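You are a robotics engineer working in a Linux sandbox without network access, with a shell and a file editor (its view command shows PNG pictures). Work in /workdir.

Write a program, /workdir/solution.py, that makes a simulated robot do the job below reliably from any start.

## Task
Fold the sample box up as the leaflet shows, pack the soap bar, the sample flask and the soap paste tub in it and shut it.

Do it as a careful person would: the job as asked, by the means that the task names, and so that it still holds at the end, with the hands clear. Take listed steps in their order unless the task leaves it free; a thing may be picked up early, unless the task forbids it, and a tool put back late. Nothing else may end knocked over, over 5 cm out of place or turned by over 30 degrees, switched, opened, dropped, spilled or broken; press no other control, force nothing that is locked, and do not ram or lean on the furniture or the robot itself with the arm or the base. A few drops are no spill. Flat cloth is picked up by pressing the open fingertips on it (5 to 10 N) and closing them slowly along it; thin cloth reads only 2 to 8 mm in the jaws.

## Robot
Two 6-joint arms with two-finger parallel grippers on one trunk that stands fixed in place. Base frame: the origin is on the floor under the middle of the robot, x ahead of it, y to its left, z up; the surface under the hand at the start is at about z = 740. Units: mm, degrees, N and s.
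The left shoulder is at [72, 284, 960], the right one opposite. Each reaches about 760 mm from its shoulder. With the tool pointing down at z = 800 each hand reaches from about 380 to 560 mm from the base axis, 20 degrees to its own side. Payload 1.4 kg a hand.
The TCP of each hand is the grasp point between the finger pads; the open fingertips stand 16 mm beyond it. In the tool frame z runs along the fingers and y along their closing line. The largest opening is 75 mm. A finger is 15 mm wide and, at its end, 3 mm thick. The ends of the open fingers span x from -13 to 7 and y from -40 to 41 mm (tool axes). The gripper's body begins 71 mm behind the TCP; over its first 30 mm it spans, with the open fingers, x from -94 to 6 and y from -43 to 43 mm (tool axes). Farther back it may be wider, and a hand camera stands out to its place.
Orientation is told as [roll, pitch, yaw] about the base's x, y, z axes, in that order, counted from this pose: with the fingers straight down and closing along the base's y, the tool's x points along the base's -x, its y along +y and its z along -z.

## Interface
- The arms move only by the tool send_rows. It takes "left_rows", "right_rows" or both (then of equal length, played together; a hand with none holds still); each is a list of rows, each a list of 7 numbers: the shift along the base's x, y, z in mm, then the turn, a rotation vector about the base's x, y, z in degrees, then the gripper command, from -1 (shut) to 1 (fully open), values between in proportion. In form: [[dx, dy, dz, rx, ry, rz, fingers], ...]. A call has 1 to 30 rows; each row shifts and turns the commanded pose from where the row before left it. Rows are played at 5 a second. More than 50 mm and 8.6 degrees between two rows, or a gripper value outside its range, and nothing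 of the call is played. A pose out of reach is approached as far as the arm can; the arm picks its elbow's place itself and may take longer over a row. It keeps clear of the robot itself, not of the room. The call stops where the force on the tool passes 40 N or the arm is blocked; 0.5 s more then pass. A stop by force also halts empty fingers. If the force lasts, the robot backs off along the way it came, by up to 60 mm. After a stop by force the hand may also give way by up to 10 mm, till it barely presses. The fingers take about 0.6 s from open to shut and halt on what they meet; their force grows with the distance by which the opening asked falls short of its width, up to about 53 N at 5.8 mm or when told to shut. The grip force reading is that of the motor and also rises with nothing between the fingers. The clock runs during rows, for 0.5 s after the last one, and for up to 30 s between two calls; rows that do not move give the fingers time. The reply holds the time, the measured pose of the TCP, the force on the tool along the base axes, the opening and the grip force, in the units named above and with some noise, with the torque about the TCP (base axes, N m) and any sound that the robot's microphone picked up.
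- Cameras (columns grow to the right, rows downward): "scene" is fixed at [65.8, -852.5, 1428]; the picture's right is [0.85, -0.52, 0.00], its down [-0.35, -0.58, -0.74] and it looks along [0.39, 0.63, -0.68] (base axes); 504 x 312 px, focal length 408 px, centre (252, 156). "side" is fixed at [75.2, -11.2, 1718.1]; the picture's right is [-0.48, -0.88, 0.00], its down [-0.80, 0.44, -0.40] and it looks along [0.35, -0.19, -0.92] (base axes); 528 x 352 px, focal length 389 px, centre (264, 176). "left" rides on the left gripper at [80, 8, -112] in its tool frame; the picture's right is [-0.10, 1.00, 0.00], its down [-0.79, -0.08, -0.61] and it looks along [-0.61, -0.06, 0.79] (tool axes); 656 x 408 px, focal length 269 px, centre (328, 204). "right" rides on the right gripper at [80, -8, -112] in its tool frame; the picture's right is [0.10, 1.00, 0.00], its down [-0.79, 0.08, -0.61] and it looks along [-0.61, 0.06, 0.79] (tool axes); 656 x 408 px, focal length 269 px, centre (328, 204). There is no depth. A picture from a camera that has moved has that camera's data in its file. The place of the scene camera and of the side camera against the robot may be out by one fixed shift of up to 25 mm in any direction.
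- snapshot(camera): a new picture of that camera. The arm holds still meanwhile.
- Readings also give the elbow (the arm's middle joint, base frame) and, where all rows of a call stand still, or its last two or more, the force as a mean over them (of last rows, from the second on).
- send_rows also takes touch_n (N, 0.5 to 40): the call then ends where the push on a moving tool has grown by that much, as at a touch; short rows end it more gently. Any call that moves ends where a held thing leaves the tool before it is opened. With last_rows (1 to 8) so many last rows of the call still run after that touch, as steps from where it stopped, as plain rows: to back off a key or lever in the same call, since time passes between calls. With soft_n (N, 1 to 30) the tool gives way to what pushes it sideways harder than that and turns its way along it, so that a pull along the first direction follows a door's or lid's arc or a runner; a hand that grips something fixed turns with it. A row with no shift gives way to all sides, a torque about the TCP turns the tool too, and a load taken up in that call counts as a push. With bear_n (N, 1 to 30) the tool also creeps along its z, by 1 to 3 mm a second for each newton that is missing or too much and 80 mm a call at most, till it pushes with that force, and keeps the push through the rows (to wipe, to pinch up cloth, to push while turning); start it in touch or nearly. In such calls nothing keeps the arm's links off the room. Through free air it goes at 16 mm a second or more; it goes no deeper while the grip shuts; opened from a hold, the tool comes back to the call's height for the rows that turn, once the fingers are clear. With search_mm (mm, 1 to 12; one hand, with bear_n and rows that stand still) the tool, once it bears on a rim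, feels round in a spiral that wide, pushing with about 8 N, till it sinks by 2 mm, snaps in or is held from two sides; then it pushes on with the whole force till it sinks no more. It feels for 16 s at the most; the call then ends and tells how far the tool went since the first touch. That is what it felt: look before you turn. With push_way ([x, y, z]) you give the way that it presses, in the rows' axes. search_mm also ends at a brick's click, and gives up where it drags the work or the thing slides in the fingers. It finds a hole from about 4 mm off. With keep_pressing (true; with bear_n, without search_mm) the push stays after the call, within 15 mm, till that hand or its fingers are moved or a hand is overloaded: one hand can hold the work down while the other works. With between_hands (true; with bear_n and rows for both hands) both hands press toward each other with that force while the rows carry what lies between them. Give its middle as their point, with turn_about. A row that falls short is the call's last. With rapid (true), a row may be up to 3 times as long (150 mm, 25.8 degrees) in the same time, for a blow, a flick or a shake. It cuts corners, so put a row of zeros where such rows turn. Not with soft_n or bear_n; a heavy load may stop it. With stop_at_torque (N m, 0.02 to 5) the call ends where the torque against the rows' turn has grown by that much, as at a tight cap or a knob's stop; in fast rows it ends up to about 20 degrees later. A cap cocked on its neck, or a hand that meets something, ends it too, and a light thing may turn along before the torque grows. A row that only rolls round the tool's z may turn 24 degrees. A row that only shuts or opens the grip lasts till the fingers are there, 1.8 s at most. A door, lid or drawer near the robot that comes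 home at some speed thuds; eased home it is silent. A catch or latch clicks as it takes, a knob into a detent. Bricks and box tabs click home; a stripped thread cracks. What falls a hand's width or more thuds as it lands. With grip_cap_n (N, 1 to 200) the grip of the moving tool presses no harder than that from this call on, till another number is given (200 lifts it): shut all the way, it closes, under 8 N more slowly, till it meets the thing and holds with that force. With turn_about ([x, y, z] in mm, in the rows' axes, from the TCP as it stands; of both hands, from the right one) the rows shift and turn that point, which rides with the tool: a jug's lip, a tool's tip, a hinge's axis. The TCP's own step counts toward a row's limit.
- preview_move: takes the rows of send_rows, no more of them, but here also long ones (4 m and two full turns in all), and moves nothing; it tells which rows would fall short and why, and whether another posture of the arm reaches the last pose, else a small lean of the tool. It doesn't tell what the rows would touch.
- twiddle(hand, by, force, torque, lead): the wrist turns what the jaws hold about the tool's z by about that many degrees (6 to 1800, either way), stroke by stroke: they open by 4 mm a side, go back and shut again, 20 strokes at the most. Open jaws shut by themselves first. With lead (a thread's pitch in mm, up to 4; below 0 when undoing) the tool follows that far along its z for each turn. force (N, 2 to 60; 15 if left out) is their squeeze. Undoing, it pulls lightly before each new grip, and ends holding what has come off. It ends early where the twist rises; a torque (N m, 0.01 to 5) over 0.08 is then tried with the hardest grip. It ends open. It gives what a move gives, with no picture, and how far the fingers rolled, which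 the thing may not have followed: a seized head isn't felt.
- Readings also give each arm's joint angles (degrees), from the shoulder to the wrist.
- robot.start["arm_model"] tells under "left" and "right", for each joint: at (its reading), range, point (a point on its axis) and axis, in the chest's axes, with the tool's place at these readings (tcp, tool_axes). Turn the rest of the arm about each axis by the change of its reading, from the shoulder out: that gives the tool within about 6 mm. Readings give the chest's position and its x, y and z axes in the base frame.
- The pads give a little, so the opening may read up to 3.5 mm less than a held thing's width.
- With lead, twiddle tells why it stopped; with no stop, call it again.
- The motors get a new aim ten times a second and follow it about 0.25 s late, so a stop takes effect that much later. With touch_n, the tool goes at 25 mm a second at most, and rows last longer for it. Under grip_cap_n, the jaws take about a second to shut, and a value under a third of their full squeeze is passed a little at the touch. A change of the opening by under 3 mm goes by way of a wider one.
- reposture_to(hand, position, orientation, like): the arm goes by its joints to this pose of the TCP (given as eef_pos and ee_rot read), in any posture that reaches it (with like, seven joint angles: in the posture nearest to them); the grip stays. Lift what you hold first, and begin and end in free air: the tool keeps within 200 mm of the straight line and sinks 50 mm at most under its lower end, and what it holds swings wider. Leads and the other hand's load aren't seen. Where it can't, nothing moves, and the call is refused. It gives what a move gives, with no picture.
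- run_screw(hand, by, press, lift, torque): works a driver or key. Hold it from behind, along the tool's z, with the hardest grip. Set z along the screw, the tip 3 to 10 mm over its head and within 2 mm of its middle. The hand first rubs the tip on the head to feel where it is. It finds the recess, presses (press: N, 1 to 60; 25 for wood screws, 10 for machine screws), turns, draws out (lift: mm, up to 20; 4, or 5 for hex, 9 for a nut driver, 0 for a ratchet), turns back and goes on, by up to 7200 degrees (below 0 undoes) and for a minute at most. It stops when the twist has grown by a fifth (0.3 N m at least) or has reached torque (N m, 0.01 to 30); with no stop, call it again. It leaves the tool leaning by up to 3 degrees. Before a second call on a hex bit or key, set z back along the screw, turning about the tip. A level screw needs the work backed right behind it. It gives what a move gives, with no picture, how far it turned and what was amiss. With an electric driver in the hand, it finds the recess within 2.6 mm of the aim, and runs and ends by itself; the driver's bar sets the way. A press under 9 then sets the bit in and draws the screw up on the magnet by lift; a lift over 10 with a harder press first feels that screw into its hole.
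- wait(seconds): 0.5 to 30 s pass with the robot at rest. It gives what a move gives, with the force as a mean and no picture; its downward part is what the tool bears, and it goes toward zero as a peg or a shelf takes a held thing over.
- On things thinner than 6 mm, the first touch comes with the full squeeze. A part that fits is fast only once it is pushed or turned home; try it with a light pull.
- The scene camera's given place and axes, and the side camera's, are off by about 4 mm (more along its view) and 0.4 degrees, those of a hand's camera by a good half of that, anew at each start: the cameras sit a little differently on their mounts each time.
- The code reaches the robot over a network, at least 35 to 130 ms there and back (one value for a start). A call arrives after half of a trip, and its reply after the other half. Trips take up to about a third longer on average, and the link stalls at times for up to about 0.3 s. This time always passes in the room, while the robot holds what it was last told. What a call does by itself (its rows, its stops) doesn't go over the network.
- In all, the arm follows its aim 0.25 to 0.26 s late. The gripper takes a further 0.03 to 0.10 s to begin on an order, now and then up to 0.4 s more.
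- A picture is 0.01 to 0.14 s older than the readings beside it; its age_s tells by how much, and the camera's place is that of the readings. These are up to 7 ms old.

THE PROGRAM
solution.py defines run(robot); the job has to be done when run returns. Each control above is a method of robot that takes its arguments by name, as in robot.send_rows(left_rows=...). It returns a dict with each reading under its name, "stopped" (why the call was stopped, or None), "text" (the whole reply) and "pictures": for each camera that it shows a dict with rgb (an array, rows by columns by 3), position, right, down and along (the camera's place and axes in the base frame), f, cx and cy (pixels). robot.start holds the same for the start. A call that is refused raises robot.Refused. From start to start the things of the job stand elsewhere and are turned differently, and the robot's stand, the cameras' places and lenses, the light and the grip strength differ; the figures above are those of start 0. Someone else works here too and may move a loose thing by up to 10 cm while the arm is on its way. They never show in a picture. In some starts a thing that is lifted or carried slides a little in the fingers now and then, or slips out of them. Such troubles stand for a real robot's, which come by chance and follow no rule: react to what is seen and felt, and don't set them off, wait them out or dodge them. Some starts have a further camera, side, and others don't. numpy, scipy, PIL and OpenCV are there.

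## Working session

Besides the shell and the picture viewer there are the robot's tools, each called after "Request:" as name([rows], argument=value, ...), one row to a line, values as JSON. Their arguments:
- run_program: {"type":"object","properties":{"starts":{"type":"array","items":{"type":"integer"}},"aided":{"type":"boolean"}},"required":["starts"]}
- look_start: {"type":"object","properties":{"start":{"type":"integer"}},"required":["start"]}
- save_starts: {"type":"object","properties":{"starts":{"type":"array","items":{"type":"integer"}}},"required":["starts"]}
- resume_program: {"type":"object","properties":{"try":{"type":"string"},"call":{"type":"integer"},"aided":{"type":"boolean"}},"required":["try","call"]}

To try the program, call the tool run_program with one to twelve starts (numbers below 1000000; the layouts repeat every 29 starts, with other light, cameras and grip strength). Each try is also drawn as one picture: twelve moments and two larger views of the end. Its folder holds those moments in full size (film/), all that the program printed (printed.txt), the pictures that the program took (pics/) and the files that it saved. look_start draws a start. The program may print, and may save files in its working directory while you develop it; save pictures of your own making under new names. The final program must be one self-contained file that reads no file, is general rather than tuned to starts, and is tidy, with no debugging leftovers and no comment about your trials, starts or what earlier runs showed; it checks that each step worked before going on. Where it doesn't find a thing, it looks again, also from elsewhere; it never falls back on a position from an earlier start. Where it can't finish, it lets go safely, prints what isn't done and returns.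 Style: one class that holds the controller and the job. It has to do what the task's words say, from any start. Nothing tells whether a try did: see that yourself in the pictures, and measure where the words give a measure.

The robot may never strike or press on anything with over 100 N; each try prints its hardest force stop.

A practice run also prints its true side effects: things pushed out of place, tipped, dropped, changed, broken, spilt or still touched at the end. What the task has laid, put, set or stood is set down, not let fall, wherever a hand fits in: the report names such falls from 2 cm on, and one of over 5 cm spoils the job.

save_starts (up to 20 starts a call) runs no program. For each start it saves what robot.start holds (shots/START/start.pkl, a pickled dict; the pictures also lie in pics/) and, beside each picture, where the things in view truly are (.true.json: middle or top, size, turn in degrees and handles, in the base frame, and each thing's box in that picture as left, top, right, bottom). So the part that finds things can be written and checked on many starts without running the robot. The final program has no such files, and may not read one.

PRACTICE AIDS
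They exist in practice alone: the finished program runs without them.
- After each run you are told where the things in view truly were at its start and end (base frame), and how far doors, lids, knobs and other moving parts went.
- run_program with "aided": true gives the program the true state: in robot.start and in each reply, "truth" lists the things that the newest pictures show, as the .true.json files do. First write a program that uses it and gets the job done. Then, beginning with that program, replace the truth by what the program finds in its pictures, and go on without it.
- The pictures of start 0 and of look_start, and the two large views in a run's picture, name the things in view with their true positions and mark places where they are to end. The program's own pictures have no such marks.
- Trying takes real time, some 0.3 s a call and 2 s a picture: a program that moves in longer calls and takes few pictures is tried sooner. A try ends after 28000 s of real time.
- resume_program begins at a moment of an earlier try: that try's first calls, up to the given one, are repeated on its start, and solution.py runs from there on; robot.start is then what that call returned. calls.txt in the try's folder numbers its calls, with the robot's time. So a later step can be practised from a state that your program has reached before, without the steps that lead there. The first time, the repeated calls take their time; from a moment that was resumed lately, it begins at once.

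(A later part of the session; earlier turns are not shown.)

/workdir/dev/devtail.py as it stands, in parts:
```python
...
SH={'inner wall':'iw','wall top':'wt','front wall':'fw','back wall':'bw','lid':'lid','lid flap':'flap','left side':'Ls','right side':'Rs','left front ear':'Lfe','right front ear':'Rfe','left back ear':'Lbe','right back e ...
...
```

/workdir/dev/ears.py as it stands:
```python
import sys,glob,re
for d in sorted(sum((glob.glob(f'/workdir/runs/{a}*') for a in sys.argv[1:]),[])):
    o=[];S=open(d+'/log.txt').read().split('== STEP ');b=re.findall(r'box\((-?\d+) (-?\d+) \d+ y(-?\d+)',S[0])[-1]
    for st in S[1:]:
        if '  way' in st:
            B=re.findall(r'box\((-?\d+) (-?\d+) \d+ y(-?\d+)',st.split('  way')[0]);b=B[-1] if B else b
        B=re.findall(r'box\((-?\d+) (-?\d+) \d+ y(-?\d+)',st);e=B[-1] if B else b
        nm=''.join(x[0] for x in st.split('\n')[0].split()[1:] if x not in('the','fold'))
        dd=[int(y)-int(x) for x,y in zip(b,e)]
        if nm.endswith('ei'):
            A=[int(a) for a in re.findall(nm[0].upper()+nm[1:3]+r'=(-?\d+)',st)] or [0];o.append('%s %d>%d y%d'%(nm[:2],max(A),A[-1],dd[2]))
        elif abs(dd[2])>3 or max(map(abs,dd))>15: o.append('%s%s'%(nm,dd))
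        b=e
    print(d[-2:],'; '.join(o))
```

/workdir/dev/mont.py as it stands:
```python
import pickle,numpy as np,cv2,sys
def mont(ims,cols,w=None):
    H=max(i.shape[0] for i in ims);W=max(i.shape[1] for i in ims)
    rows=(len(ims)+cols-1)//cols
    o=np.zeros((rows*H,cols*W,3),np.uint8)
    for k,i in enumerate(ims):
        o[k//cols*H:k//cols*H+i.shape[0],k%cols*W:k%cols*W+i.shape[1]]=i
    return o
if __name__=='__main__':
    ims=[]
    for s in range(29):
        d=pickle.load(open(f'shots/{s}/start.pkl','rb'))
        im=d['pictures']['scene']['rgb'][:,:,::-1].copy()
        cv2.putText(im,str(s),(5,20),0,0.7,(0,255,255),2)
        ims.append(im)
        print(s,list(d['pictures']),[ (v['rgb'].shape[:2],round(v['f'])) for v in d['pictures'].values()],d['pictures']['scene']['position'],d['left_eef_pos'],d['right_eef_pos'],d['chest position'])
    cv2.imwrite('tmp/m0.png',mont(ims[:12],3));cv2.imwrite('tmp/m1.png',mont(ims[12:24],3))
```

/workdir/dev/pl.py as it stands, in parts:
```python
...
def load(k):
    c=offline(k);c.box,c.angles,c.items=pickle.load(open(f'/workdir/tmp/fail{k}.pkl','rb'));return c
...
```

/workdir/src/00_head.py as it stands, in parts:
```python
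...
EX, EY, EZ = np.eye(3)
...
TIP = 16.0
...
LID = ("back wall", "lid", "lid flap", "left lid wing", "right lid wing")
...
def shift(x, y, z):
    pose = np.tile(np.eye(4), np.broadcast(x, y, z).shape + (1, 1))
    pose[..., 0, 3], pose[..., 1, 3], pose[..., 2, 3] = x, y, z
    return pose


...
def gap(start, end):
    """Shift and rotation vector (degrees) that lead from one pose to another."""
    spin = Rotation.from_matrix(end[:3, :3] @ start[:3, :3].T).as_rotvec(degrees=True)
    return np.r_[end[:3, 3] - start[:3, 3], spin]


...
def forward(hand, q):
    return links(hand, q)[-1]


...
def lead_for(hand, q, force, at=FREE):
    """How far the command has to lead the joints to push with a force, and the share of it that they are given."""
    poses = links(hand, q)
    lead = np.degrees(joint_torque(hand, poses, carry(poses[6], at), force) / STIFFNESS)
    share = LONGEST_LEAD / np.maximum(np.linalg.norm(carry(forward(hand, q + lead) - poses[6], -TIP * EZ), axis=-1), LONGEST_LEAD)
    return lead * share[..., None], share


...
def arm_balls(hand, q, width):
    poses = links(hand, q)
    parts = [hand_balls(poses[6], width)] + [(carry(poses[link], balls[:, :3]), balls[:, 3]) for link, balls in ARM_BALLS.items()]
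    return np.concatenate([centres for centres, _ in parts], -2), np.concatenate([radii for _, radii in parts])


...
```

```bash
cd /workdir && cat dev/st; f(){ W=150 dev/st $1 $2 | grep -v ' w7[45]\.\| 309\]\| 313\]' | sed 's/\(ask\|bar\|tub\)([^)]*)//g'; }; f 085_start3 21; f 085_start23 22; f 085_start13 17; f 085_start1 18
```

```text
#!/bin/bash
# dev/st run_start step [last] : log of one step
awk -v a="$2" -v b="${3:-$2}" '$0~"^== STEP "a" "{f=1} f{print} $0~"^MARK "b" "{exit}' /workdir/runs/$1/log.txt | sed "s/  */ /g;s/\[ /[/g;s/ \]/]/g;s/ aim//" | grep -vE "look|^cpu" | awk '/^[0-9]+ [0-9.]+ /{$2=""}{print}'| cut -c1-${W:-150}
== STEP 21 fold the back wall up
 way left cost 1.30 base [0. 0. 0.] z [0.1 0. -1.] x [-0. -1. -0.]
 way right cost 1.30 base [-45. 0. 2.8] z [0. 0.3 -0.9] x [0.5 -0.8 -0.3]
670  R[-46 6 30] e[-2.4 3.1 7.7] F[0 -1 1] w0.0 g45
 vis chk [-1. 0.7 0.5]
672  R[-46 6 11] e[-3. 1.1 3.9] F[0 0 1] w0.0 g44
673  R[-46 6 11] e[-0.4 0.7 0.5] F[-1 1 1] w0.0 g45
674  R[-46 6 5] e[-1.1 -1.8 -1.5] F[-1 -2 8] w0.0 g44
675  R[-46 6 5] e[-2.1 -5.6 -8.3] F[-1 3 22] w0.0 g44
676  L[85 222 51] e[-2.5 -2.7 0.7] F[-5 -3 0] w30.0 g0
 vis chk [-1.7 -0.5 0.4]
678  L[85 222 21] e[-0. -0.2 1.7] F[0 0 2] w30.0 g0
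679  L[85 222 21] e[-0.9 -0.4 -0.7] F[-1 -2 3] w2.2 g30
680  L[85 124 137] e[-0.4 1.8 -3.4] F[-4 3 -2] w2.2 g30 box(354 193 742 y-20 t0) bw=63 lid=2
682  L[85 190 92] e[-0.7 -0.8 -0.6] F[-3 -2 -2] w2.2 g31 box(354 193 741 y-20 t0) bw=33 lid=-1
683  L[85 190 92] e[-1.9 -1.1 -0.5] F[-5 -2 -1] w30.3 g0 bw=27
684  L[85 169 126] e[-2. -0.4 0.4] F[-1 1 -3] w30.3 g0 box(355 193 741 y-20 t0)
685  R[-45 7 5] e[0.6 -2.7 -3.7] F[-1 -9 4] w0.0 g44
687  R[-45 -5 38] e[1. 5.2 1.1] F[0 9 -2] w0.0 g44
688  R[136 -517 308] e[0. -1.2 1.] F[3 1 3] w0.0 g44
 sure 0.64 1
 sure 0.92 3
 vis obs 7s [-0.9 -1.2 0.3] flap=62(59)
MARK 21 call 695
== STEP 22 fold the back wall up
=to [-315. -180. 80.]
702  L[92 45 60] e[0.4 -1.6 -0.7] F[2 4 1] w30.1 g0
 vis chk [1.1 1.4 0.]
704  L[92 45 30] e[1.6 -0.9 1.7] F[0 0 2] w30.1 g0
705  L[92 45 30] e[1.6 -1.2 -0.5] F[0 2 2] w2.1 g33 box(530 338 741 y129 t0)
706  L[74 230 32] e[1.6 -0.9 -0.6] F[-1 -3 -2] w2.1 g32 box(403 277 742 y169 t0) bw=-1 lid=-0
707  L[74 230 32] e[0.1 -2.3 0.1] F[-2 -3 -2] w30.6 g0 box(403 278 742 y170 t0)
708  L[74 230 65] e[-1.9 -4.6 1.3] F[2 -1 -2] w30.6 g0
710  L[112 -51 307] e[-0.7 -1.7 4.3] F[0 0 -2] w30.6 g0
 sure 0.79 1
 sure 0.96 3
 vis obs 3s [1.6 -1.1 0.1] flap=63(59) ask[-12. 2. 0.]
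 way left cost 5.08 base [0. 0. 0.] z [-0.1 -0.2 -1.] x [0. -1. 0.2]
 way right cost 3.63 base [45. 0. 2.8] z [-0. -0.6 -0.8] x [-0.5 0.7 -0.6]
719  R[45 -5 32] e[3.5 -1.3 0.] F[3 9 1] w0.0 g40
 vis chk [0.3 0.2 -0.]
721  R[45 -5 13] e[3.6 1.8 -3.5] F[-1 -2 0] w0.0 g40
722  R[45 -5 13] e[2.9 -1.1 0.7] F[4 9 2] w0.0 g40
723  R[45 -5 7] e[2.2 1.8 -1.5] F[1 0 4] w0.0 g40 box(403 278 741 y170 t0) bw=0
726  R[49 -4 5] e[0. 0. 0.] F[1 0 1] w0.0 g40 box(404 278 741 y170 t0)
727  L[-85 192 53] e[1.9 1.2 -0.9] F[-1 0 1] w30.2 g0 box(404 278 742 y170 t0)
 vis chk [2.1 2.2 -0.1]
729  L[-85 192 23] e[0. -0. 0.2] F[0 0 2] w30.2 g0
730  L[-85 192 23] e[-0.7 0.3 -1.6] F[1 -2 1] w2.2 g32 Lw=95
731  L[-85 109 110] e[-0.9 -1. -8.] F[4 4 -4] w2.2 g32 Lw=77 box(378 286 754 y-174 t8) lid=51
733  L[-85 163 78] e[5.4 5.5 -2.8] F[6 -1 0] w2.2 g32 Lw=86 box(390 276 751 y174 t6) bw=7 lid=27
734  L[-85 163 78] e[3. 1.4 -3.] F[4 -1 1] w30.5 g0 Lw=87 box(390 280 741 y174 t0) bw=4 lid=23
735  L[-85 142 112] e[1.5 0.5 -2.5] F[1 1 -2] w30.5 g0
736  L[111 -52 307] e[2.3 1.1 0.5] F[-3 -1 2] w30.5 g0
737  R[48 17 32] e[2.3 0.3 -0.3] F[-2 -9 0] w0.0 g40 box(389 279 741 y174 t0)
 sure 0.76 1
 sure 0.89 3
 vis obs 6s [0.3 3.4 -0.4] ask[-12. 2. 0.]
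MARK 22 call 746
== STEP 17 fold the back wall up
=to [-315. -30. -20.]
531  R[-92 -45 61] e[2. 8.7 -1.9] F[-7 2 0] w30.3 g0
 vis chk [-0.3 -0.3 -0.5]
533  R[-92 -45 31] e[2.2 9.6 1.7] F[0 1 2] w30.3 g0
534  R[-92 -45 31] e[2.5 9.5 -1.2] F[-1 0 4] w2.3 g30 box(505 25 741 y45 t0)
535  R[-200 115 33] e[-0.1 1.2 -1.2] F[4 0 -1] w2.6 g31 box(348 35 742 y26 t0)
536  R[-200 115 33] e[-0.5 1.4 -1.3] F[3 0 -2] w30.3 g0 box(348 35 742 y25 t0)
537  R[-200 115 66] e[0.1 1.2 0.] F[0 0 -2] w30.3 g0
539  R[-206 -333 308] e[-1.5 1.7 0.2] F[-1 1 -2] w30.3 g0
 sure 0.76 1
 sure 0.98 3
 vis obs 4s [0.6 -1.5 -0.] flap=64(60)
 way left cost 5.38 base [0. 0. 0.] z [0.1 -0.6 -0.8] x [0.1 0.8 -0.6]
 way right cost 2.87 base [0. 0. 2.8] z [0.3 0.6 -0.8] x [0.6 -0.8 -0.3]
547  R[-1 5 31] e[-2.7 -0.3 -4.1] F[0 -1 2] w0.0 g35
 vis chk [0.5 0.8 0.1]
549  R[-1 5 12] e[-2.2 0.6 -1.9] F[1 -1 1] w0.0 g35
550  R[-1 5 6] e[-3.7 0.2 -0.8] F[-1 -2 7] w0.0 g35 box(348 35 741 y25 t0)
551  R[-1 5 6] e[-10.7 -0.7 -6.1] F[-2 -1 21] w0.0 g34
552  L[84 192 55] e[-7.5 1.6 -2.6] F[1 0 2] w29.7 g0
 vis chk [4.2 5.1 0.1]
554  L[84 192 25] e[-6.5 0.7 -0.] F[-1 0 2] w29.7 g0
555  L[84 192 25] e[-1.4 -1.2 1.4] F[0 -2 2] w2.5 g31 Rw=99
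556 stop in row 10 (right hand): the force on the tool passed its limit at 40 N (the readings are from after the stop); the commanded pose is now the 
559  R[-6 2 8] e[-7. -1.9 -5.5] F[-1 1 14] w0.0 g0 Rw=96 box(350 31 741 y25 t0) bw=31 lid=-8
559  L[82 166 78] e[-0.1 -0.2 0.1] F[-1 3 -1] w2.4 g28
561  L[84 162 80] e[-0.3 6.3 -5.5] F[3 -5 -5] w2.4 g28 Rw=97 box(350 31 741 y24 t0) bw=43 lid=-33
562  L[84 162 80] e[-1.2 0.6 -0.3] F[2 -2 -1] w30.5 g0 Rw=96 bw=38 lid=-27
563  L[84 141 114] e[1.7 -0.3 -1.1] F[1 0 -3] w30.5 g0 bw=36
564  R[-6 2 8] e[-2.1 -0.8 -1.8] F[0 -1 1] w0.0 g0 box(351 31 741 y24 t0) bw=28
565  L[68 297 312] e[0.5 -0.9 0.3] F[-1 -1 -2] w30.5 g0 box(351 32 741 y24 t0) bw=26 lid=-20
566  R[-16 -16 32] e[-0.9 0.4 -0.6] F[2 2 -3] w0.0 g0 bw=18 lid=-21 wt=83
567  R[-211 -327 308] e[-2. -0.1 0.9] F[1 1 -2] w0.0 g0 flap=23
 sure 0.74 1
 sure 0.98 3
!! vision obs 8s [2.3 -1.1 -0.4] bw=6(18) lid=-4(-21) flap=2(22) Lw=91(94)
MARK 17 call 574
== STEP 18 fold the back wall up
=to [-315. -90. -20.]
579  L[92 45 62] e[-3.8 1.6 -1.1] F[-3 6 -1] w29.8 g0
 vis chk [-1.5 0.1 -0.7]
581  L[92 45 32] e[-2.4 -1.3 3.2] F[1 0 2] w29.8 g0
582  L[92 45 32] e[-2.4 -0.8 2.3] F[0 0 5] w2.0 g32 box(467 1 742 y35 t0) iw=95
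583  L[10 167 34] e[0.7 2.7 1.7] F[3 -4 -2] w2.0 g32 box(316 66 742 y27 t1) bw=-1
584  L[10 167 34] e[-0.4 2.1 1.4] F[-1 3 0] w2.0 g32 box(313 66 742 y25 t0)
585  L[10 167 34] e[-1.8 0.4 1.6] F[-1 3 1] w30.4 g0 bw=-0
586  L[10 167 67] e[-2.2 0.7 1.6] F[0 0 -2] w30.4 g0
587  R[-194 -355 312] e[-8.1 -0.4 -2.2] F[0 0 0] w30.5 g0
 sure 0.74 1
 sure 0.97 3
!! vision obs 5s [0.4 0.1 -0.2] flap=47(60)
 way left cost 4.72 base [0. 0. 0.] z [0.1 -0.6 -0.8] x [0. 0.8 -0.6]
 way right cost 2.71 base [0. 0. 2.8] z [0.6 0.3 -0.8] x [-0.3 -0.8 -0.6]
596  R[4 3 32] e[-1.8 -1.5 -2.2] F[1 0 2] w0.0 g42
 vis chk [1.5 1.6 0.9]
598  R[4 3 13] e[-3.7 -1.9 -3.3] F[-1 0 2] w0.0 g42 box(313 67 741 y25 t0) bw=0
599  R[4 3 13] e[-0.6 0.7 -0.5] F[1 1 -2] w0.0 g42
600  R[4 3 7] e[-2.5 0.9 0.6] F[-2 0 8] w0.0 g42
601  R[4 3 7] e[-7.5 -0.7 -5.1] F[-4 0 23] w0.0 g42
602  L[85 222 55] e[-3. 3.3 -1.5] F[1 0 2] w30.2 g0
 vis chk [3.7 1.7 -0.1]
604  L[85 222 25] e[-3.7 2.6 0.6] F[1 -1 2] w30.2 g0
605  L[85 222 25] e[1.7 2.1 0.3] F[0 -1 2] w2.5 g31 Rw=95
606 stop in row 9 (right hand): the force on the tool passed its limit at 44 N (the readings are from after the stop); the commanded pose is now the m
609 stop in row 5 (right hand): the arm was blocked; the commanded pose is now the measured one w2.4 g31 w0.0 g0 box(317 66 758 y26 t9)
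611  R[1 1 26] e[0. 0. 0.] F[0 0 2] w0.0 g0
611  L[82 228 70] e[0. 0. 0.] F[0 0 -2] w2.4 g30
613  L[85 187 97] e[24.5 6.2 6.] F[7 -2 -1] w2.5 g32 Rw=87 box(334 52 771 y18 t14) bw=4 lid=-8
614  L[85 187 97] e[8.8 -4.6 0.3] F[3 -2 -1] w30.7 g0 box(336 53 741 y18 t0) bw=1
615  L[85 166 130] e[0.3 0.3 -0.6] F[1 0 -2] w30.7 g0
617  R[-7 -4 37] e[1.3 -2.5 -0.6] F[3 1 -2] w0.0 g0
618  R[-195 -363 312] e[-0. -2.3 6.7] F[1 1 0] w0.0 g0 Lw=58 flap=7
 sure 0.76 1
 sure 0.97 3
 vis obs 9s [0.6 -1.6 -0.2] flap=0(6) Lw=54(58)
MARK 18 call 625
```

```bash
cd /workdir && g(){ echo "#### $1"; grep -n "STEP\|$2" runs/085_start$1/log.txt | grep -B1 "$2" | sed 's/  */ /g' | cut -c1-210; }; g 1 'bar(\|let(' | head -40; g 2 'bar(' | head -20
```

```text
#### 1
1:1 look scene ask(517 -173 750 y105 t0) bar(562 -18 751 y-15 t0) box(328 129 741 y52 t0) let(470 357 873 y-45 t0) tub(625 111 750 y176 t0)
--
383:== STEP 11 crease the inner wall
414:305 818.6 R aim[ 0 -160 4] e[-3.5 0.4 -4.9] F[ 2 0 12] w50.3 g1 bar(564 -20 751 y-16 t0) box(356 103 742 y45 t0) fw=-0
436:== STEP 12 roll the front wall over
443:327 884.9 L aim[53 28 32] e[-0.9 -0.3 -1.4] F[ 3 -4 -2] w2.3 g31 bar(564 -20 751 y-15 t0) box(331 79 742 y36 t0) bw=-0
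511:== STEP 13 fold the left lid wing up
526:395 1034.2 R aim[ 126 -216 6] e[1. 0.9 0.3] F[-2 0 3] w50.6 g34 bar(563 -21 751 y-4 t0)
527:396 1035.4 R aim[ 126 -216 26] e[-5.3 0.5 -9.6] F[ 0 0 -4] w50.6 g36 bar(559 -24 760 y-4 t2)
528:397 1038.2 R aim[ 137 -279 26] e[-7.1 -5.8 -9.1] F[-6 1 -1] w50.6 g35 bar(609 -78 761 y10 t2)
529:398 1039.2 R aim[ 137 -279 26] e[-1.7 -2.4 -5.7] F[ 4 -1 -2] w50.6 g35 bar(609 -69 763 y11 t1)
530:399 1040.2 R aim[ 137 -279 26] e[ 0.8 -0.7 -3.7] F[ 8 -2 -2] w50.6 g35 bar(610 -67 766 y11 t0)
531:400 1041.2 R aim[ 137 -279 26] e[-4.5 0.6 -3.8] F[ 6 -2 -2] w50.6 g35 bar(605 -69 766 y11 t2)
532:401 1042.2 R aim[ 137 -279 16] e[-3.8 0.9 -0.9] F[ 2 -1 1] w50.6 g34 bar(606 -68 760 y11 t1)
533:402 1043.4 R aim[ 137 -279 16] e[-0.9 0.5 -0.6] F[-6 1 0] w50.6 g35 bar(609 -67 761 y11 t0)
534:403 1045.0 R aim[ 137 -279 6] e[-4.5 1.7 -2. ] F[-2 0 6] w50.1 g34 bar(606 -68 751 y12 t0)
--
1067:== STEP 25 fold the left lid wing in
1095:849 2307.9 L aim[-77 208 35] e[-5.8 -1.1 -3.7] F[-8 2 6] w0.0 g46 Lw=58 box(452 -30 747 y21 t4) flap=1 let(473 360 873 y-45 t0) lid=0
1097:851 2309.5 L aim[-75 208 34] e[-6.9 -1.2 -2.1] F[-7 1 7] w0.0 g46 let(474 360 873 y-45 t0)
1098:852 2310.3 L aim[-74 208 33] e[-7.5 -1. -1.3] F[-8 2 7] w0.0 g46 Lw=59 box(452 -29 747 y21 t4) let(474 361 873 y-45 t0)
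1113:867 2322.4 L aim[-63 209 20] e[-15.8 -1.3 11.6] F[-8 0 11] w0.0 g46 Lw=60 bar(607 -68 751 y12 t0)
1115:869 2324.0 L aim[-63 209 18] e[-14.2 -1.2 4.7] F[-8 0 8] w0.0 g46 Lw=39 bar(625 -61 751 y5 t0) box(467 -21 747 y21 t4)
1123:878 2345.7 L aim[ 19 402 309] e[-1.2 -2.2 3.3] F[ 2 -1 2] w0.0 g46 let(485 369 873 y-45 t0)
#### 2
1:1 look scene ask(524 420 750 y126 t0) bar(538 206 751 y174 t0) box(228 269 741 y85 t0) let(254 585 873 y0 t0) tub(660 254 750 y60 t0)
--
301:== STEP 9 fold the left back ear in
329:237 613.4 L aim[-93 115 34] e[-1. -1.6 -1. ] F[1 2 2] w2.0 g51 Lbe=-0 Ls=87 bar(538 206 751 y175 t0) box(318 314 742 y89 t0)
333:240 619.9 L aim[-56 81 36] e[-2.4 3.4 -2. ] F[-1 -2 7] w2.4 g51 Lbe=65 Ls=86 bar(550 179 751 y-155 t0) box(341 284 741 y70 t0)
334:242 633.5 L aim[-65 101 36] e[-1.3 1.9 -1.8] F[2 5 8] w2.3 g51 Lbe=33 bar(551 179 751 y-155 t0)
349:== STEP 10 fold the left back ear in
380:274 703.0 L aim[-75 46 34] e[ 5.7 2.7 -4.7] F[-2 -1 1] w1.9 g51 Lbe=123 bar(568 80 340 y94 t100) box(378 244 742 y77 t0) bw=-0
381:276 716.7 L aim[-56 78 35] e[-2.1 2. -4.9] F[4 4 7] w2.4 g51 Lbe=70 bar(442 166 11 y92 t0) box(378 240 741 y79 t0) bw=0 fw=0
```

```bash
cd /workdir && f(){ W=150 dev/st $1 $2 | grep -v ' w7[45]\.\| 30[0-9]\]\| 31[0-9]\]\|sure' | sed 's/\(ask\|bar\|tub\)([^)]*)//g'; }; f 085_start2 9 | tail -15; f 085_start2 10 | tail -15;  f 085_start23 7 | tail -12; python3 dev/ears.py 085 | head -90
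```

```text
 way left cost 1.39 base [-91.5 78.2 1.4] z [0. 0.3 -0.9] x [-0. 0.9 0.3]
233  L[-95 115 74] e[2.1 3.2 1.3] F[-1 0 1] w35.7 g0
 vis chk [-0.2 1.7 0.4]
235  L[-93 115 34] e[2.3 3.3 0.] F[-1 0 1] w35.7 g0
236  L[-93 115 34] e[-0.6 -1.9 -1.2] F[2 2 0] w35.7 g0
237  L[-93 115 34] e[-1. -1.6 -1.] F[1 2 2] w2.0 g51 Lbe=-0 Ls=87  box(318 314 742 y89 t0)
238  L[-74 110 35] e[-2.4 -1.1 -1.5] F[1 0 7] w2.0 g51 Lbe=30 box(319 313 741 y88 t0)
 vis chk [1.1 1.8 1.3]
240  L[-56 81 36] e[-2.4 3.4 -2.] F[-1 -2 7] w2.4 g51 Lbe=65 Ls=86  box(341 284 741 y70 t0)
242  L[-65 101 36] e[-1.3 1.9 -1.8] F[2 5 8] w2.3 g51 Lbe=33 
243  L[-65 101 36] e[-0.9 2.2 -1.1] F[1 3 2] w2.2 g51 Lbe=32 box(341 283 742 y70 t0)
244  L[-65 101 36] e[-0.7 2.1 -1.] F[2 2 -1] w30.3 g0 Ls=83
245  L[-67 101 76] e[-1.9 -0.6 -1.6] F[1 0 -2] w30.3 g0
 vis obs 3s [0.1 0.3 0.3]
MARK 9 call 251
 vis obs 7s [0.3 3.7 -0.6]
 way left cost 0.24 base [-91.5 78.2 1.4] z [0.1 0.2 -1.] x [-0. 1. 0.2]
268  L[-76 110 74] e[-0. 2. -4.1] F[2 0 2] w36.0 g0
 vis chk [0.5 2. -0.3]
270  L[-74 110 34] e[0.2 0.4 -1.3] F[-1 0 1] w36.0 g0
271  L[-74 110 34] e[0.4 -0.2 -3.5] F[-1 0 1] w2.3 g50 Ls=86 bw=-0 fw=1
272  L[-60 95 35] e[-0.2 -0.6 -4.4] F[0 -4 5] w2.3 g51 Lbe=63 bw=0
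 vis chk [-0.6 1.5 0.8]
274  L[-75 46 34] e[5.7 2.7 -4.7] F[-2 -1 1] w1.9 g51 Lbe=123  box(378 244 742 y77 t0) bw=-0
276  L[-56 78 35] e[-2.1 2. -4.9] F[4 4 7] w2.4 g51 Lbe=70  box(378 240 741 y79 t0) bw=0 fw=0
277  L[-56 78 35] e[-4.1 -1.5 -2.9] F[2 5 1] w2.1 g51 Lbe=69 Ls=87 box(381 239 742 y80 t1) bw=-1 fw=1
278  L[-56 78 35] e[-1.6 0.4 -2.] F[3 3 0] w30.3 g0 Ls=83 box(381 239 742 y80 t0) bw=-0
279  L[-58 78 75] e[-1.6 -0.4 -2.1] F[0 0 -2] w30.3 g0
 vis obs 3s [-0.3 -0.6 -0.2] bar[111. 9. 740.]
MARK 10 call 285
 way left cost 1.49 base [-91.5 78.2 1.4] z [0. 0.5 -0.9] x [-0. 0.9 0.5]
198  L[-95 115 75] e[1.7 -0.4 -1.] F[0 -1 2] w35.7 g0
 vis chk [-1.4 2.6 -0.2]
200  L[-93 115 35] e[0.9 1.6 -0.6] F[-1 2 2] w35.7 g0
201  L[-93 115 35] e[0.7 1.1 -2.5] F[-2 -1 3] w2.1 g52 Ls=87 box(290 312 742 y110 t0)
202  L[-74 110 36] e[-2.4 -2.2 -3.8] F[4 3 8] w2.1 g52 Lbe=3 box(342 279 741 y83 t0)
 vis chk [25. 57.4 26.8]
!! failed the box is not where it was
204  L[-74 110 36] e[0.5 -2.8 -2.2] F[1 0 0] w2.1 g52 box(344 278 742 y81 t0) bw=-0
205  L[-74 110 36] e[1. -2.6 -0.2] F[2 2 0] w16.2 g0 Lbe=1 Ls=83
 vis obs 9s [0.4 4.4 0.]
MARK 7 call 214
t0 lf 147>87 y2; rf 149>89 y-1; lb 149>90 y1; rb 150>90 y0
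t1 lf 149>89 y0; rf 104>61 y0; rf 142>82 y-7; lb 83>48 y-1; lb 123>73 y-1; lb 148>89 y-1; rb 120>71 y4; rb 150>89 y1; llwu[133, -30, 29]; bwu[23, -13, -7]; lfi[15, -30, 0]; llwi[31, 8, -4]
11 lf 148>89 y0; rf 64>36 y-1; rf 148>89 y0; lb 82>48 y-4; lb 150>90 y1; rb 149>89 y0
13 lf 149>89 y0; rf 104>61 y0; rf 149>89 y0; lb 125>74 y-1; lb 149>89 y0; rb 123>73 y1; rb 149>89 y0
17 
18 lf 149>90 y0; rf 83>48 y-2; rf 148>89 y0; lb 103>61 y-1; lb 149>88 y0; rb 145>85 y5; sl[27, -48, -4]; sl[27, -57, -4]; sl[17, -63, -6]
t2 lf 104>61 y1; lf 141>80 y10; rf 103>61 y-1; rf 134>73 y-16; lf 149>88 y1; rf 142>82 y-8; lb 65>32 y-19; lb 123>69 y-20; lb 149>89 y0; rb 3>1 y28; rb 104>61 y0; rb 149>89 y0; llwu[1, -1, -359]; llwi[-4, 2, 357]; rlwi[59, 23, -28]
23 lf 104>61 y2; lf 141>80 y10; rf 101>59 y-4; rf 146>85 y-5; lb 3>1 y-28; lf 150>90 y1; lb 83>49 y-1; lb 51>49 y-25; lb 149>89 y1; rb 125>70 y20; rb 149>89 y0; llwi[-4, 0, 358]; bwu[-14, 1, 4]
t3 lf 150>90 y0; rf 81>47 y-1; rf 148>88 y-1; lb 146>86 y-4; rb 147>88 y3; lb 150>89 y0
t4 lf 149>89 y0; rf 149>89 y-2; lb 148>89 y0; rb 81>47 y4; rb 147>88 y0; sl[-16, -34, 9]; sl[0, -20, 7]
```

```bash
cd /workdir && cat dev/lib.py; sed -n '/^556 /p;/^557 /p' runs/085_start13/calls.txt | cut -c1-600; grep -n '^72[3-6] ' runs/085_start23/log.txt | cut -c1-420; ls runs/085_start13/film runs/085_start13/*.png
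```

```text
import sys,pickle,glob,time,os;sys.path.insert(0,'/workdir/dev')
exec(compile(''.join(open(f).read() for f in sorted(glob.glob('/workdir/src/[0-8]*.py'))),'src','exec'))
open('/workdir/src','r') if 0 else None
from mont import mont
np.set_printoptions(precision=1, suppress=True, linewidth=200)
TR=pickle.load(open('/workdir/dev/true.pkl','rb'))
def startviews(k):
    st=pickle.load(open(f'/workdir/shots/{k}/start.pkl','rb'))
    return st,{n:dict(v,image=v['rgb'].astype(np.float32),pose=frame(np.c_[v["right"],v["down"],v["along"]],v["position"])) for n,v in st['pictures'].items()}
exec(open('/workdir/dev/devtail.py').read())
TB=pickle.load(open('/workdir/dev/tables.pkl','rb'))
def offline(k):
    st=pickle.load(open(f'/workdir/shots/{k}/start.pkl','rb'))
    c=BoxPacker(SimpleNamespace(start=st));c.T=dict(TR[k][3]);c.T.pop('box folding leaflet',0);trueroom(c);setroom(c,TB[k]);c.box=on_table(*TR[k][:3])
    for a in c.arms.values(): a.aim=REST
    return c
def loadstate(d,m):
    c=BoxPacker.__new__(BoxPacker);c.__dict__.update(pickle.load(open(f'/workdir/runs/{d}/state_{m}.pkl','rb')));return c
_W={}
def loadview(f):
    d=os.path.dirname(f)
    if d not in _W: _W[d]=pickle.load(open(max(glob.glob(d+'/state_*.pkl'),key=os.path.getmtime),'rb'))
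    v=pickle.load(open(f,'rb'));cam=f[:-4].split('_')[-1];v['cam']=cam;v['state']=_W[d]
    v['image']=v['rgb'].astype(np.float32)*(170/np.maximum(_W[d]['whites'].get(cam,np.array([170,170,170],np.float32)),60));return v
556 1501.2 s send_rows
557 1502.0 s reposture_to
951:723 1834.3 R aim[45 -5  7] e[ 2.2  1.8 -1.5] F[1 0 4] w0.0 g40 box(403 278 741 y170 t0) bw=0
952:724 stop in row 5 (right hand): the arm was blocked (hand on something outside); the commanded pose is now the measured one w74.9 g0 w0.0 g40 
953:726 1838.0 R aim[49 -4  5] e[0. 0. 0.] F[1 0 1] w0.0 g40 box(404 278 741 y170 t0)
runs/085_start13/film.png

runs/085_start13/film:
00_0s.png
01_95s.png
02_205s.png
03_470s.png
04_710s.png
05_873s.png
06_1177s.png
07_1402s.png
08_1640s.png
09_1884s.png
10_2068s.png
11_2267s.png
```

```bash
cd /workdir && cat > tmp/a.py <<'E'
exec(open('dev/lib.py').read())
def moves(d):
    f=open(f'runs/{d}/moves.pk','rb');o=[]
    while 1:
        try:o.append(pickle.load(f))
        except EOFError: return o
# long leads
for d in sorted(glob.glob('runs/085_*')):
    M=moves(d[5:]);L=[]
    for h,fn,q0,q1,qs,way,push,err,n in M:
        a,b=forward(h,q1)@shift(0,0,-TIP),forward(h,qs)@shift(0,0,-TIP);g=gap(a,b)
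        L.append((np.linalg.norm(g[:3]),np.linalg.norm(g[3:]),np.abs(qs-q1).max()))
    L=np.array(L);print(d,L.max(0))
M=moves('085_start23')
for i,m in enumerate(M):
    if np.abs(m[4]-m[3]).max()<0.3 and not m[5].any():
        h,q=m[0],m[3];lead,sh=lead_for(h,q,-20*EZ);print(i,h,q,lead,sh,gap(forward(h,q),forward(h,q+lead)))
for d in('085_start13','085_start1'):
  M=moves(d);last={}
  for i,m in enumerate(M):
    last[m[0]]=m[3]
    if np.abs(m[4]-m[3]).max()<0.3 and not m[5].any() and len(last)==2:
        A,B=arm_balls('left',last['left'],0),arm_balls('right',last['right'],0)
        D=np.linalg.norm(A[0][:,None]-B[0],axis=-1)-A[1][:,None]-B[1];a,b=np.unravel_index(D.argmin(),D.shape)
        print(d,i,m[0],last,'min',D.min().round(),a,b,A[0][a],B[0][b])
E
python3 tmp/a.py; grep 'stop' runs/085_start1/log.txt | cut -c1-140
```

```text
runs/085_start0 [118.6  23.4  21.5]
runs/085_start1 [118.   21.   22.9]
runs/085_start11 [122.   21.1  16.1]
runs/085_start13 [124.1  22.1  22.5]
runs/085_start17 [119.1  22.9  14. ]
runs/085_start18 [120.1  22.   23.4]
runs/085_start2 [121.9  25.6  21.7]
runs/085_start23 [124.5  21.7  21.2]
runs/085_start3 [127.9  24.   14.3]
runs/085_start4 [123.5  20.7  14. ]
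325 right [ 61.8  54.   88.   -0.   70.1 -78.9] [ 0.   5.   3.1 10.9  1.2  1.7] 0.6185864457683206 [-39.  -80.4 -85.1 -17.4   9.   -2. ]
326 left [-10.2  33.8 113.   42.9  78.3 -42.5] [ 0.   3.7  1.6 -8.6  0.9 -1.3] 1.0 [ 12.1   5.8 -30.3   1.3  -3.5  -1.4]
378 left [ 31.9  39.8  97.9  43.3 101.2 -56.8] [ 0.   5.   2.6 -3.2 -8.2  0.5] 1.0 [-33.1  -9.4 -47.6  -4.7   8.    0.9]
085_start1 221 right {'left': array([-10.5, -12.4,  94.7,  81.2,  89.4,  -0.8]), 'right': array([ 52.3,  65.7,  59.8,  45.5, 135.2,   7.8])} min 231.0 14 38 [ 298.8  340.9 1083.2] [412.9 157.2 913.1]
085_start1 458 right {'left': array([-21.8,   9.9, 152.5,  11.4,  50.2, -85.6]), 'right': array([ 60. ,  30.5, 125.4, -18.8,  92.8, -22. ])} min 152.0 22 2 [261.9 282.2 883. ] [269.2 104.5 879.3]
085_start1 459 left {'left': array([  8.3,   8.5, 133.9,  38.9,  92.5, -56.9]), 'right': array([ 60. ,  30.5, 125.4, -18.8,  92.8, -22. ])} min 93.0 22 2 [297.4 218.7 894.2] [269.2 104.5 879.3]
085_start1 585 left {'left': array([ 12.9,  12.1, 125.7,  41.3,  84. , -52.4]), 'right': array([ 60.8,  31.8, 126.9, -15.7,  95.4, -20.9])} min 88.0 22 22 [325.  178.  915.5] [297.1  73.3 874.2]
310 stop in row 1 (right hand): the force on the tool passed its limit at 40 N (the readings are from after the stop); the commanded pose is
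606 stop in row 9 (right hand): the force on the tool passed its limit at 44 N (the readings are from after the stop); the commanded pose is
609 stop in row 5 (right hand): the arm was blocked; the commanded pose is now the measured one w2.4 g31 w0.0 g0 box(317 66 758 y26 t9)
701 stop in row 4 (left hand): the held thing left the tool; the commanded pose is now the measured one w0.0 g46 w0.0 g0 Rbe=88 ask(519 -177
771 stop in row 10 (right hand): the force on the tool passed its limit at 40 N (the readings are from after the stop); the commanded pose i
777 stop in row 1 (right hand): the force on the tool passed its limit at 40 N (the readings are from after the stop); the commanded pose is
```

```bash
cd /workdir && for k in 0 1 2 3 4 11 13 18 23; do echo -n "$k: "; grep -o 'STEP [0-9]* \(roll\|fold the back\|shut\)\|[LR]be=[0-9-]*\b[ $]' runs/085_start$k/log.txt | tr '\n' ' ' | sed 's/.*\(\([LR]be=[0-9]*  *\)\{4\}STEP [0-9]* roll\)/\1/; s/  */ /g; s/STEP [0-9]* //g' | cut -c1-330; echo; done; f(){ W=150 dev/st $1 $2 | grep -v ' w7[45]\.\| 30[0-9]\]\| 31[0-9]\]\|sure' | sed 's/\(ask\|bar\|tub\)([^)]*)//g'; }; f 085_start3 27 | head -32
```

```text
0: Rbe=150 Rbe=91 Rbe=89 Lbe=89 roll fold the back shut Lbe=90 Rbe=90 Lbe=89 Rbe=89 Lbe=90 Lbe=89 

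1: Rbe=101 Rbe=150 Rbe=90 Rbe=89 roll fold the back Rbe=88 fold the back 

2: Rbe=92 Rbe=149 Rbe=90 Rbe=89 roll Rbe=88 Lbe=88 fold the back 

3: Rbe=147 Rbe=89 Rbe=88 Rbe=87 roll roll Lbe=85 Lbe=84 Lbe=82 Lbe=81 Lbe=80 Lbe=110 Lbe=150 Lbe=90 fold the back shut fold the back fold the back fold the back 

4: Rbe=147 Rbe=90 Rbe=89 Rbe=88 roll Rbe=89 Rbe=90 fold the back shut Lbe=90 Rbe=90 Lbe=89 Rbe=89 Rbe=88 shut Lbe=95 Lbe=101 Lbe=104 Rbe=106 Lbe=118 Rbe=113 Lbe=114 Rbe=110 Rbe=111 Lbe=113 Lbe=90 Rbe=90 Lbe=89 Rbe=89 Lbe=90 Rbe=90 Lbe=89 Rbe=88 shut Lbe=93 Lbe=96 Lbe=98 Lbe=99 Rbe=97 Lbe=107 Rbe=102 Lbe=108 Lbe=109 Rbe=104 Lbe=110 

11: Rbe=31 Rbe=149 Rbe=90 Lbe=89 roll fold the back Rbe=88 

13: Rbe=103 Rbe=149 Rbe=90 Rbe=89 roll Rbe=88 fold the back Lbe=88 fold the back fold the back shut Lbe=90 Rbe=90 Lbe=89 Rbe=89 Rbe=90 Rbe=89 

18: Lbe=89 Rbe=145 Rbe=87 Rbe=85 roll Rbe=84 fold the back Rbe=87 Rbe=86 shut Lbe=90 Lbe=89 Rbe=89 Lbe=90 Rbe=90 Lbe=89 Rbe=89 Rbe=86 shut Lbe=97 Lbe=104 Lbe=106 Lbe=107 Rbe=105 Lbe=113 Rbe=114 Lbe=114 Rbe=115 Lbe=117 Rbe=117 Lbe=118 Rbe=118 Lbe=90 Rbe=104 Lbe=89 Rbe=102 Lbe=88 Rbe=99 Rbe=97 Rbe=96 Rbe=95 Rbe=86 shut Lbe=97 Lbe=103 

23: Rbe=69 Rbe=100 Rbe=149 Rbe=90 roll Lbe=88 Rbe=88 fold the back shut Rbe=89 shut shut shut 

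== STEP 27 shut the lid
=to [-375. -30. -10.]
827  L[-92 -45 60] e[-5. -3.7 -0.5] F[0 1 1] w30.6 g0
 vis chk [-0.5 -0.2 0.2]
829  L[-92 -45 30] e[-3.7 -3.5 -0.8] F[1 0 1] w30.6 g0
830  L[-92 -45 30] e[-1.2 -3.5 -2.6] F[0 0 2] w2.3 g30   box(350 191 741 y-20 t0) tub(294 193 753 y43 
831  L[-74 -46 32] e[-3.2 -3.1 -0.5] F[-3 0 0] w2.4 g29   box(362 199 743 y-12 t1) tub(306 193 756 y51
832  L[-74 -46 32] e[1.7 -0.1 0.4] F[1 0 -3] w2.4 g30   box(366 204 744 y-10 t1) tub(310 196 757 y53 t1
833  L[-74 -46 32] e[3.7 0.3 1.3] F[0 0 -2] w30.6 g0   box(366 204 741 y-10 t0) 
834  L[-74 -46 65] e[1.8 0.6 1.1] F[-1 -1 -2] w30.6 g0
 vis obs 6s [-1.2 0.6 0.6]
=to [-375. -30. -10.]
846  L[-92 -45 60] e[-3.9 -0.9 -1.2] F[0 1 1] w30.3 g0
 vis chk [0. 0.4 0.6]
848  L[-92 -45 30] e[-3.2 -0.5 -0.9] F[0 0 2] w30.3 g0
849  L[-92 -45 30] e[-0.6 -1.4 -1.7] F[-1 1 3] w2.3 g30   box(365 204 741 y-10 t0) tub(309 196 753 y53 
850  L[-93 -48 32] e[-2.4 0.3 -1.9] F[3 0 -4] w2.3 g29   box(362 203 743 y-10 t1) tub(306 195 755 y54 t
851  L[-93 -48 32] e[-3.1 -0.2 0.5] F[0 -1 -4] w2.2 g29   box(360 203 744 y-10 t1) tub(305 195 757 y54 
852  L[-93 -48 32] e[-2.5 -0.9 0.4] F[-2 -1 1] w2.2 g30   box(361 203 744 y-10 t1)
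853  L[-93 -48 32] e[2.9 -1.6 2.1] F[-2 -1 1] w30.5 g0   box(361 203 741 y-10 t0) bw=25 tub(305 195 753
854  L[-93 -48 65] e[1.7 -1.7 2.] F[0 0 -3] w30.5 g0
 vis obs 4s [-1.9 0.6 0.6]
 way left cost 4.38 base [0. 81.5 1.4] z [0.3 0. -1.] x [-1. 0. -0.3]
 way right cost 3.24 base [0. 81.5 1.4] z [0.2 0. -1.] x [1. -0. 0.2]
866  R[-22 -25 71] e[-5.6 -5. -1.1] F[0 0 1] w0.2 g40
 vis chk [-0.4 0.8 0.4]
868  R[-22 -25 32] e[-4.4 -2.5 -1.] F[0 -1 3] w0.2 g40
869  R[-22 -25 32] e[-4.5 -0.1 -1.1] F[-1 -4 3] w0.2 g40
870  R[-22 -25 32] e[0.2 -1.3 -1.3] F[-3 -5 1] w0.2 g40
871  R[-22 -25 26] e[0.1 1. -0.8] F[-1 -4 4] w0.2 g41
872  R[-22 -25 26] e[-3.1 -1.1 -5.7] F[-2 -3 14] w0.2 g40
873  L[0 285 51] e[-5.6 -1. -1.1] F[-3 -5 1] w0.2 g42 flap=53 lid=-4
```

```bash
cd /workdir && f(){ W=190 dev/st $1 $2 | grep -v ' w7[45]\.\| 30[0-9]\]\| 31[0-9]\]\|sure' | sed 's/\(ask\|bar\|tub\)([^)]*)//g'; }; f 085_start3 27 | sed -n '32,40p'; grep 'vis obs' runs/085_start3/log.txt | tail -9; python3 - <<'E'
exec(open('dev/lib.py').read())
import glob
for f in sorted(glob.glob('runs/085_start3/v86*')):
    v=pickle.load(open(f,'rb'));print(f,{SH[n]:round(v['angles'][n]) for n in LID},{SH[n]:round(v['T'][n]['now']) for n in LID})
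E
```

```text
873  L[0 285 51] e[-5.6 -1. -1.1] F[-3 -5 1] w0.2 g42 flap=53 lid=-4
874  L[0 255 41] e[-3.2 -4.3 0.8] F[3 5 -1] w0.2 g43  flap=52 lid=-3
876  L[0 27 133] e[-2.8 -8.1 1.4] F[2 3 0] w0.2 g43 bw=16
877  R[-22 -25 26] e[1.5 2. -1.2] F[-1 -1 2] w0.2 g41 
878  R[-22 -55 71] e[2.6 1.1 1.3] F[1 4 -1] w0.2 g40 
881  L[0 11 84] e[-4. -2.4 -3.7] F[0 1 1] w0.2 g42
882  L[0 11 84] e[-1.1 -1.6 -1.9] F[2 -1 -1] w0.2 g42
883  L[0 11 84] e[-2.1 0.4 -1.6] F[-2 -3 0] w0.2 g42
884  L[0 11 84] e[-0.6 0.6 -0.5] F[-4 -2 0] w0.2 g43
  vis obs 3s [-3.   0.4  0.2]
  vis obs 5s [-3.3 -0.1  0.2]
  vis obs 6s [-1.2  0.6  0.6]
  vis obs 4s [-1.9  0.6  0.6]
  vis obs 8s [-0.7  0.5  0.5]
  vis obs 7s [-1.6  0.   0.5]
  vis obs 7s [-0.5  0.6  0.8]
  vis obs 3s [ 1.8 -1.5  0.3]
  vis obs 8s [-0.9 -0.4  0.4]
runs/085_start3/v863_right.pkl {'bw': 24, 'lid': 0, 'flap': 61, 'Lw': 100, 'Rw': 95} {'bw': 25, 'lid': -1, 'flap': 59, 'Lw': 98, 'Rw': 97}
runs/085_start3/v867_right.pkl {'bw': 25, 'lid': -1, 'flap': 61, 'Lw': 100, 'Rw': 98} {'bw': 25, 'lid': -1, 'flap': 59, 'Lw': 98, 'Rw': 97}
```

```bash
cd /workdir && f(){ W=190 dev/st $1 $2 $3| grep -v ' 30[0-9]\]\| 31[0-9]\]\|sure'; }; f 085_start17 1 | tail -16; python3 dev/lifts.py 085 | cut -c1-220 | head -70
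```

```text
44  L[116 0 8] e[1.3 -3.7 0.8] F[-6 2 1] w67.1 g0
45  L[116 0 8] e[0.4 -3.7 1.3] F[-4 0 1] w67.1 g0
46  L[116 0 8] e[0.8 -0. 0.] F[1 0 2] w67.1 g0
47  L[116 0 2] e[-1.8 0.6 -1.] F[-1 -1 5] w67.0 g0
48  L[116 0 2] e[-1.9 0.7 -2.7] F[-2 -1 12] w66.9 g0
49  L[116 0 2] e[1.8 0.4 -3.2] F[-2 0 12] w53.0 g2 box(367 162 741 y-6 t0)
50  L[116 0 2] e[0.4 0. -5.7] F[3 -1 18] w52.6 g0
51  L[116 0 2] e[0.4 -0.2 -5.8] F[1 0 16] w46.5 g16 Rs=1
52  L[107 0 18] e[-9.6 1. -11.6] F[1 1 17] w33.6 g0 Rs=0 box(366 162 741 y-6 t0)
56  L[106 1 16] e[0. 0. 0.] F[0 0 2] w39.4 g0
!! failed the card slipped out of the fingers
58  L[89 5 33] e[-0.9 1. -0.2] F[3 1 -3] w39.2 g0
61  L[50 -28 101] e[-2.6 0.9 -1.8] F[0 1 2] w75.0 g0
64  L[-57 9 171] e[-0.7 0.4 -2.9] F[0 0 3] w75.0 g0
 vis obs 5s [-0.1 -2.5 0.1]
MARK 1 call 66
t0 rsu no tilt ['66.9', '53.2', '52.8', '46.5', '36.6', '37.4']
t0 rsu no tilt ['67.2', '67.1', '53.3', '52.6', '44.5', '44.4']
t0 lsu no tilt ['67.2', '67.1', '53.4', '53.6', '52.9', '44.6']
t0 ciw no tilt ['63.3', '51.2', '50.6', '50.4', '38.7', '42.8']
t0 ciw no tilt ['64.3', '51.1', '51.1', '50.8', '38.0', '38.6']
t0 llwu no tilt ['56.5', '43.6', '43.4', '39.0', '36.4', '41.4']
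t0 rlwu no tilt ['56.9', '56.9', '44.1', '43.9', '43.8', '37.1']
t0 lfi no tilt ['57.9', '57.5', '44.3', '43.9', '41.5', '37.0']
t1 lsu no tilt ['67.0', '53.5', '52.8', '49.2', '45.3', '50.7']
t1 rsu no tilt ['66.3', '53.4', '53.0', '47.4', '45.0', '50.1']
t1 ciw no tilt ['64.2', '64.2', '50.3', '50.2', '48.5', '33.4']
t1 llwu no tilt ['56.5', '43.2', '43.5', '39.3', '36.6', '41.7']
t1 rlwu no tilt ['56.7', '43.1', '42.8', '41.9', '36.9', '42.3']
t1 lfi no tilt ['57.8', '57.6', '44.8', '44.7', '41.0', '36.2']
t1 llwu no tilt ['2.3', '2.3', '2.3', '30.3', '30.3', '0.0']
t1 lfi no tilt ['57.8', '44.6', '43.9', '40.0', '37.1', '42.1']
t1 lfi no tilt ['58.0', '44.5', '44.5', '43.8', '36.2', '41.3']
t1 llwu no tilt ['2.1', '2.1', '2.1', '30.2', '30.2', '74.8']
t1 llwu no tilt ['2.0', '2.0', '2.0', '30.2', '30.2', '30.4']
11 rsu no tilt ['67.0', '53.0', '53.6', '49.2', '44.5', '50.1']
11 lsu no tilt ['66.4', '54.1', '53.1', '50.7', '45.0', '50.1']
11 ciw no tilt ['64.1', '51.2', '51.1', '49.6', '47.1', '47.3']
11 llwu no tilt ['56.7', '42.8', '43.1', '42.1', '36.9', '42.1']
11 rlwu no tilt ['56.4', '43.8', '43.7', '43.2', '36.7', '41.8']
11 lfi no tilt ['58.0', '58.0', '44.8', '44.8', '42.4', '35.4']
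13 rsu no tilt ['66.6', '52.6', '52.6', '49.5', '45.1', '49.9']
13 lsu no tilt ['67.4', '67.3', '54.0', '54.0', '53.3', '45.0']
13 ciw no tilt ['63.9', '63.6', '63.5', '50.1', '50.1', '45.4']
13 llwu no tilt ['56.6', '56.5', '43.0', '43.0', '42.4', '36.1']
13 rlwu no tilt ['56.8', '56.7', '42.9', '42.8', '40.1', '37.3']
13 lfi no tilt ['57.8', '57.9', '44.4', '44.6', '43.6', '36.3']
13 lfi no tilt ['2.4', '2.4', '2.4', '29.9', '29.9', '74.8']
17 rsu no tilt ['67.1', '67.0', '66.9', '53.0', '52.6', '46.5']
17 rsu no tilt ['67.0', '66.7', '53.4', '52.8', '48.3', '32.0']
17 rsu no tilt ['67.0', '66.9', '52.8', '52.8', '44.3', '31.8']
17 rsu no tilt ['66.5', '66.6', '53.9', '53.4', '49.6', '31.7']
18 lsu no tilt ['66.6', '53.0', '52.8', '48.3', '44.8', '50.0']
18 rsu no tilt ['66.9', '67.0', '66.9', '53.4', '53.4', '48.0']
18 ciw no tilt ['64.2', '63.8', '50.0', '50.0', '45.5', '42.4']
18 llwu no tilt ['56.4', '42.9', '42.6', '40.7', '22.1', '27.7']
18 llwu no tilt ['57.1', '43.2', '43.0', '39.5', '36.5', '41.4']
18 rlwu no tilt ['56.6', '56.7', '43.1', '43.2', '41.7', '21.4']
18 rlwu no tilt ['56.8', '56.9', '43.2', '42.7', '37.7', '37.6']
18 lfi no tilt ['57.6', '43.8', '44.0', '39.2', '36.3', '42.0']
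t2 rsu no tilt ['67.2', '66.8', '53.3', '53.1', '51.8', '44.5']
t2 lsu no tilt ['66.5', '52.8', '52.5', '47.5', '44.6', '49.8']
t2 ciw no tilt ['63.8', '50.9', '50.2', '45.3', '42.0', '47.6']
t2 llwu no tilt ['56.9', '43.1', '42.8', '39.3', '21.0', '26.7']
t2 llwu no tilt ['56.7', '43.7', '42.8', '41.3', '37.1', '42.7']
t2 rlwu no tilt ['57.2', '56.9', '44.2', '44.2', '39.6', '36.2']
t2 lfi no tilt ['57.7', '44.0', '44.0', '43.1', '36.1', '41.4']
23 rsu no tilt ['67.0', '66.8', '53.3', '53.3', '51.9', '44.8']
23 lsu no tilt ['66.6', '53.8', '53.8', '48.0', '44.6', '50.2']
23 ciw no tilt ['63.9', '64.0', '63.7', '50.6', '50.6', '48.2']
23 ciw no tilt ['63.5', '63.7', '50.4', '49.8', '44.7', '31.1']
23 llwu no tilt ['57.1', '57.0', '43.9', '43.9', '39.2', '36.8']
23 rlwu no tilt ['56.4', '43.9', '43.8', '40.0', '36.1', '41.8']
23 lfi no tilt ['57.9', '44.8', '44.8', '39.3', '36.1', '41.5']
t3 rsu no tilt ['66.5', '53.4', '52.7', '45.9', '45.5', '50.6']
t3 lsu no tilt ['67.1', '53.2', '52.9', '50.8', '44.4', '50.0']
t3 ciw no tilt ['64.0', '51.0', '51.0', '45.3', '42.0', '47.3']
t3 lsu no tilt ['2.3', '10.9', '1.9', '30.1', '30.1', '30.4']
t3 rsu no tilt ['2.4', '14.8', '2.4', '30.1', '30.1', '30.4']
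t3 llwu no tilt ['56.1', '43.7', '43.6', '43.1', '36.0', '41.4']
t3 rlwu no tilt ['57.3', '57.3', '43.5', '43.3', '40.9', '21.8']
t3 rlwu no tilt ['56.8', '56.8', '43.0', '42.7', '38.0', '37.5']
t3 lfi no tilt ['58.0', '57.7', '43.9', '44.0', '39.6', '22.3']
t3 lfi no tilt ['2.6', '2.1', '1.7', '30.2', '30.2', '75.1']
t4 rsu no tilt ['67.0', '66.5', '53.3', '52.8', '50.0', '31.8']
t4 rsu no tilt ['66.5', '53.2', '53.5', '47.3', '44.2', '50.0']
```

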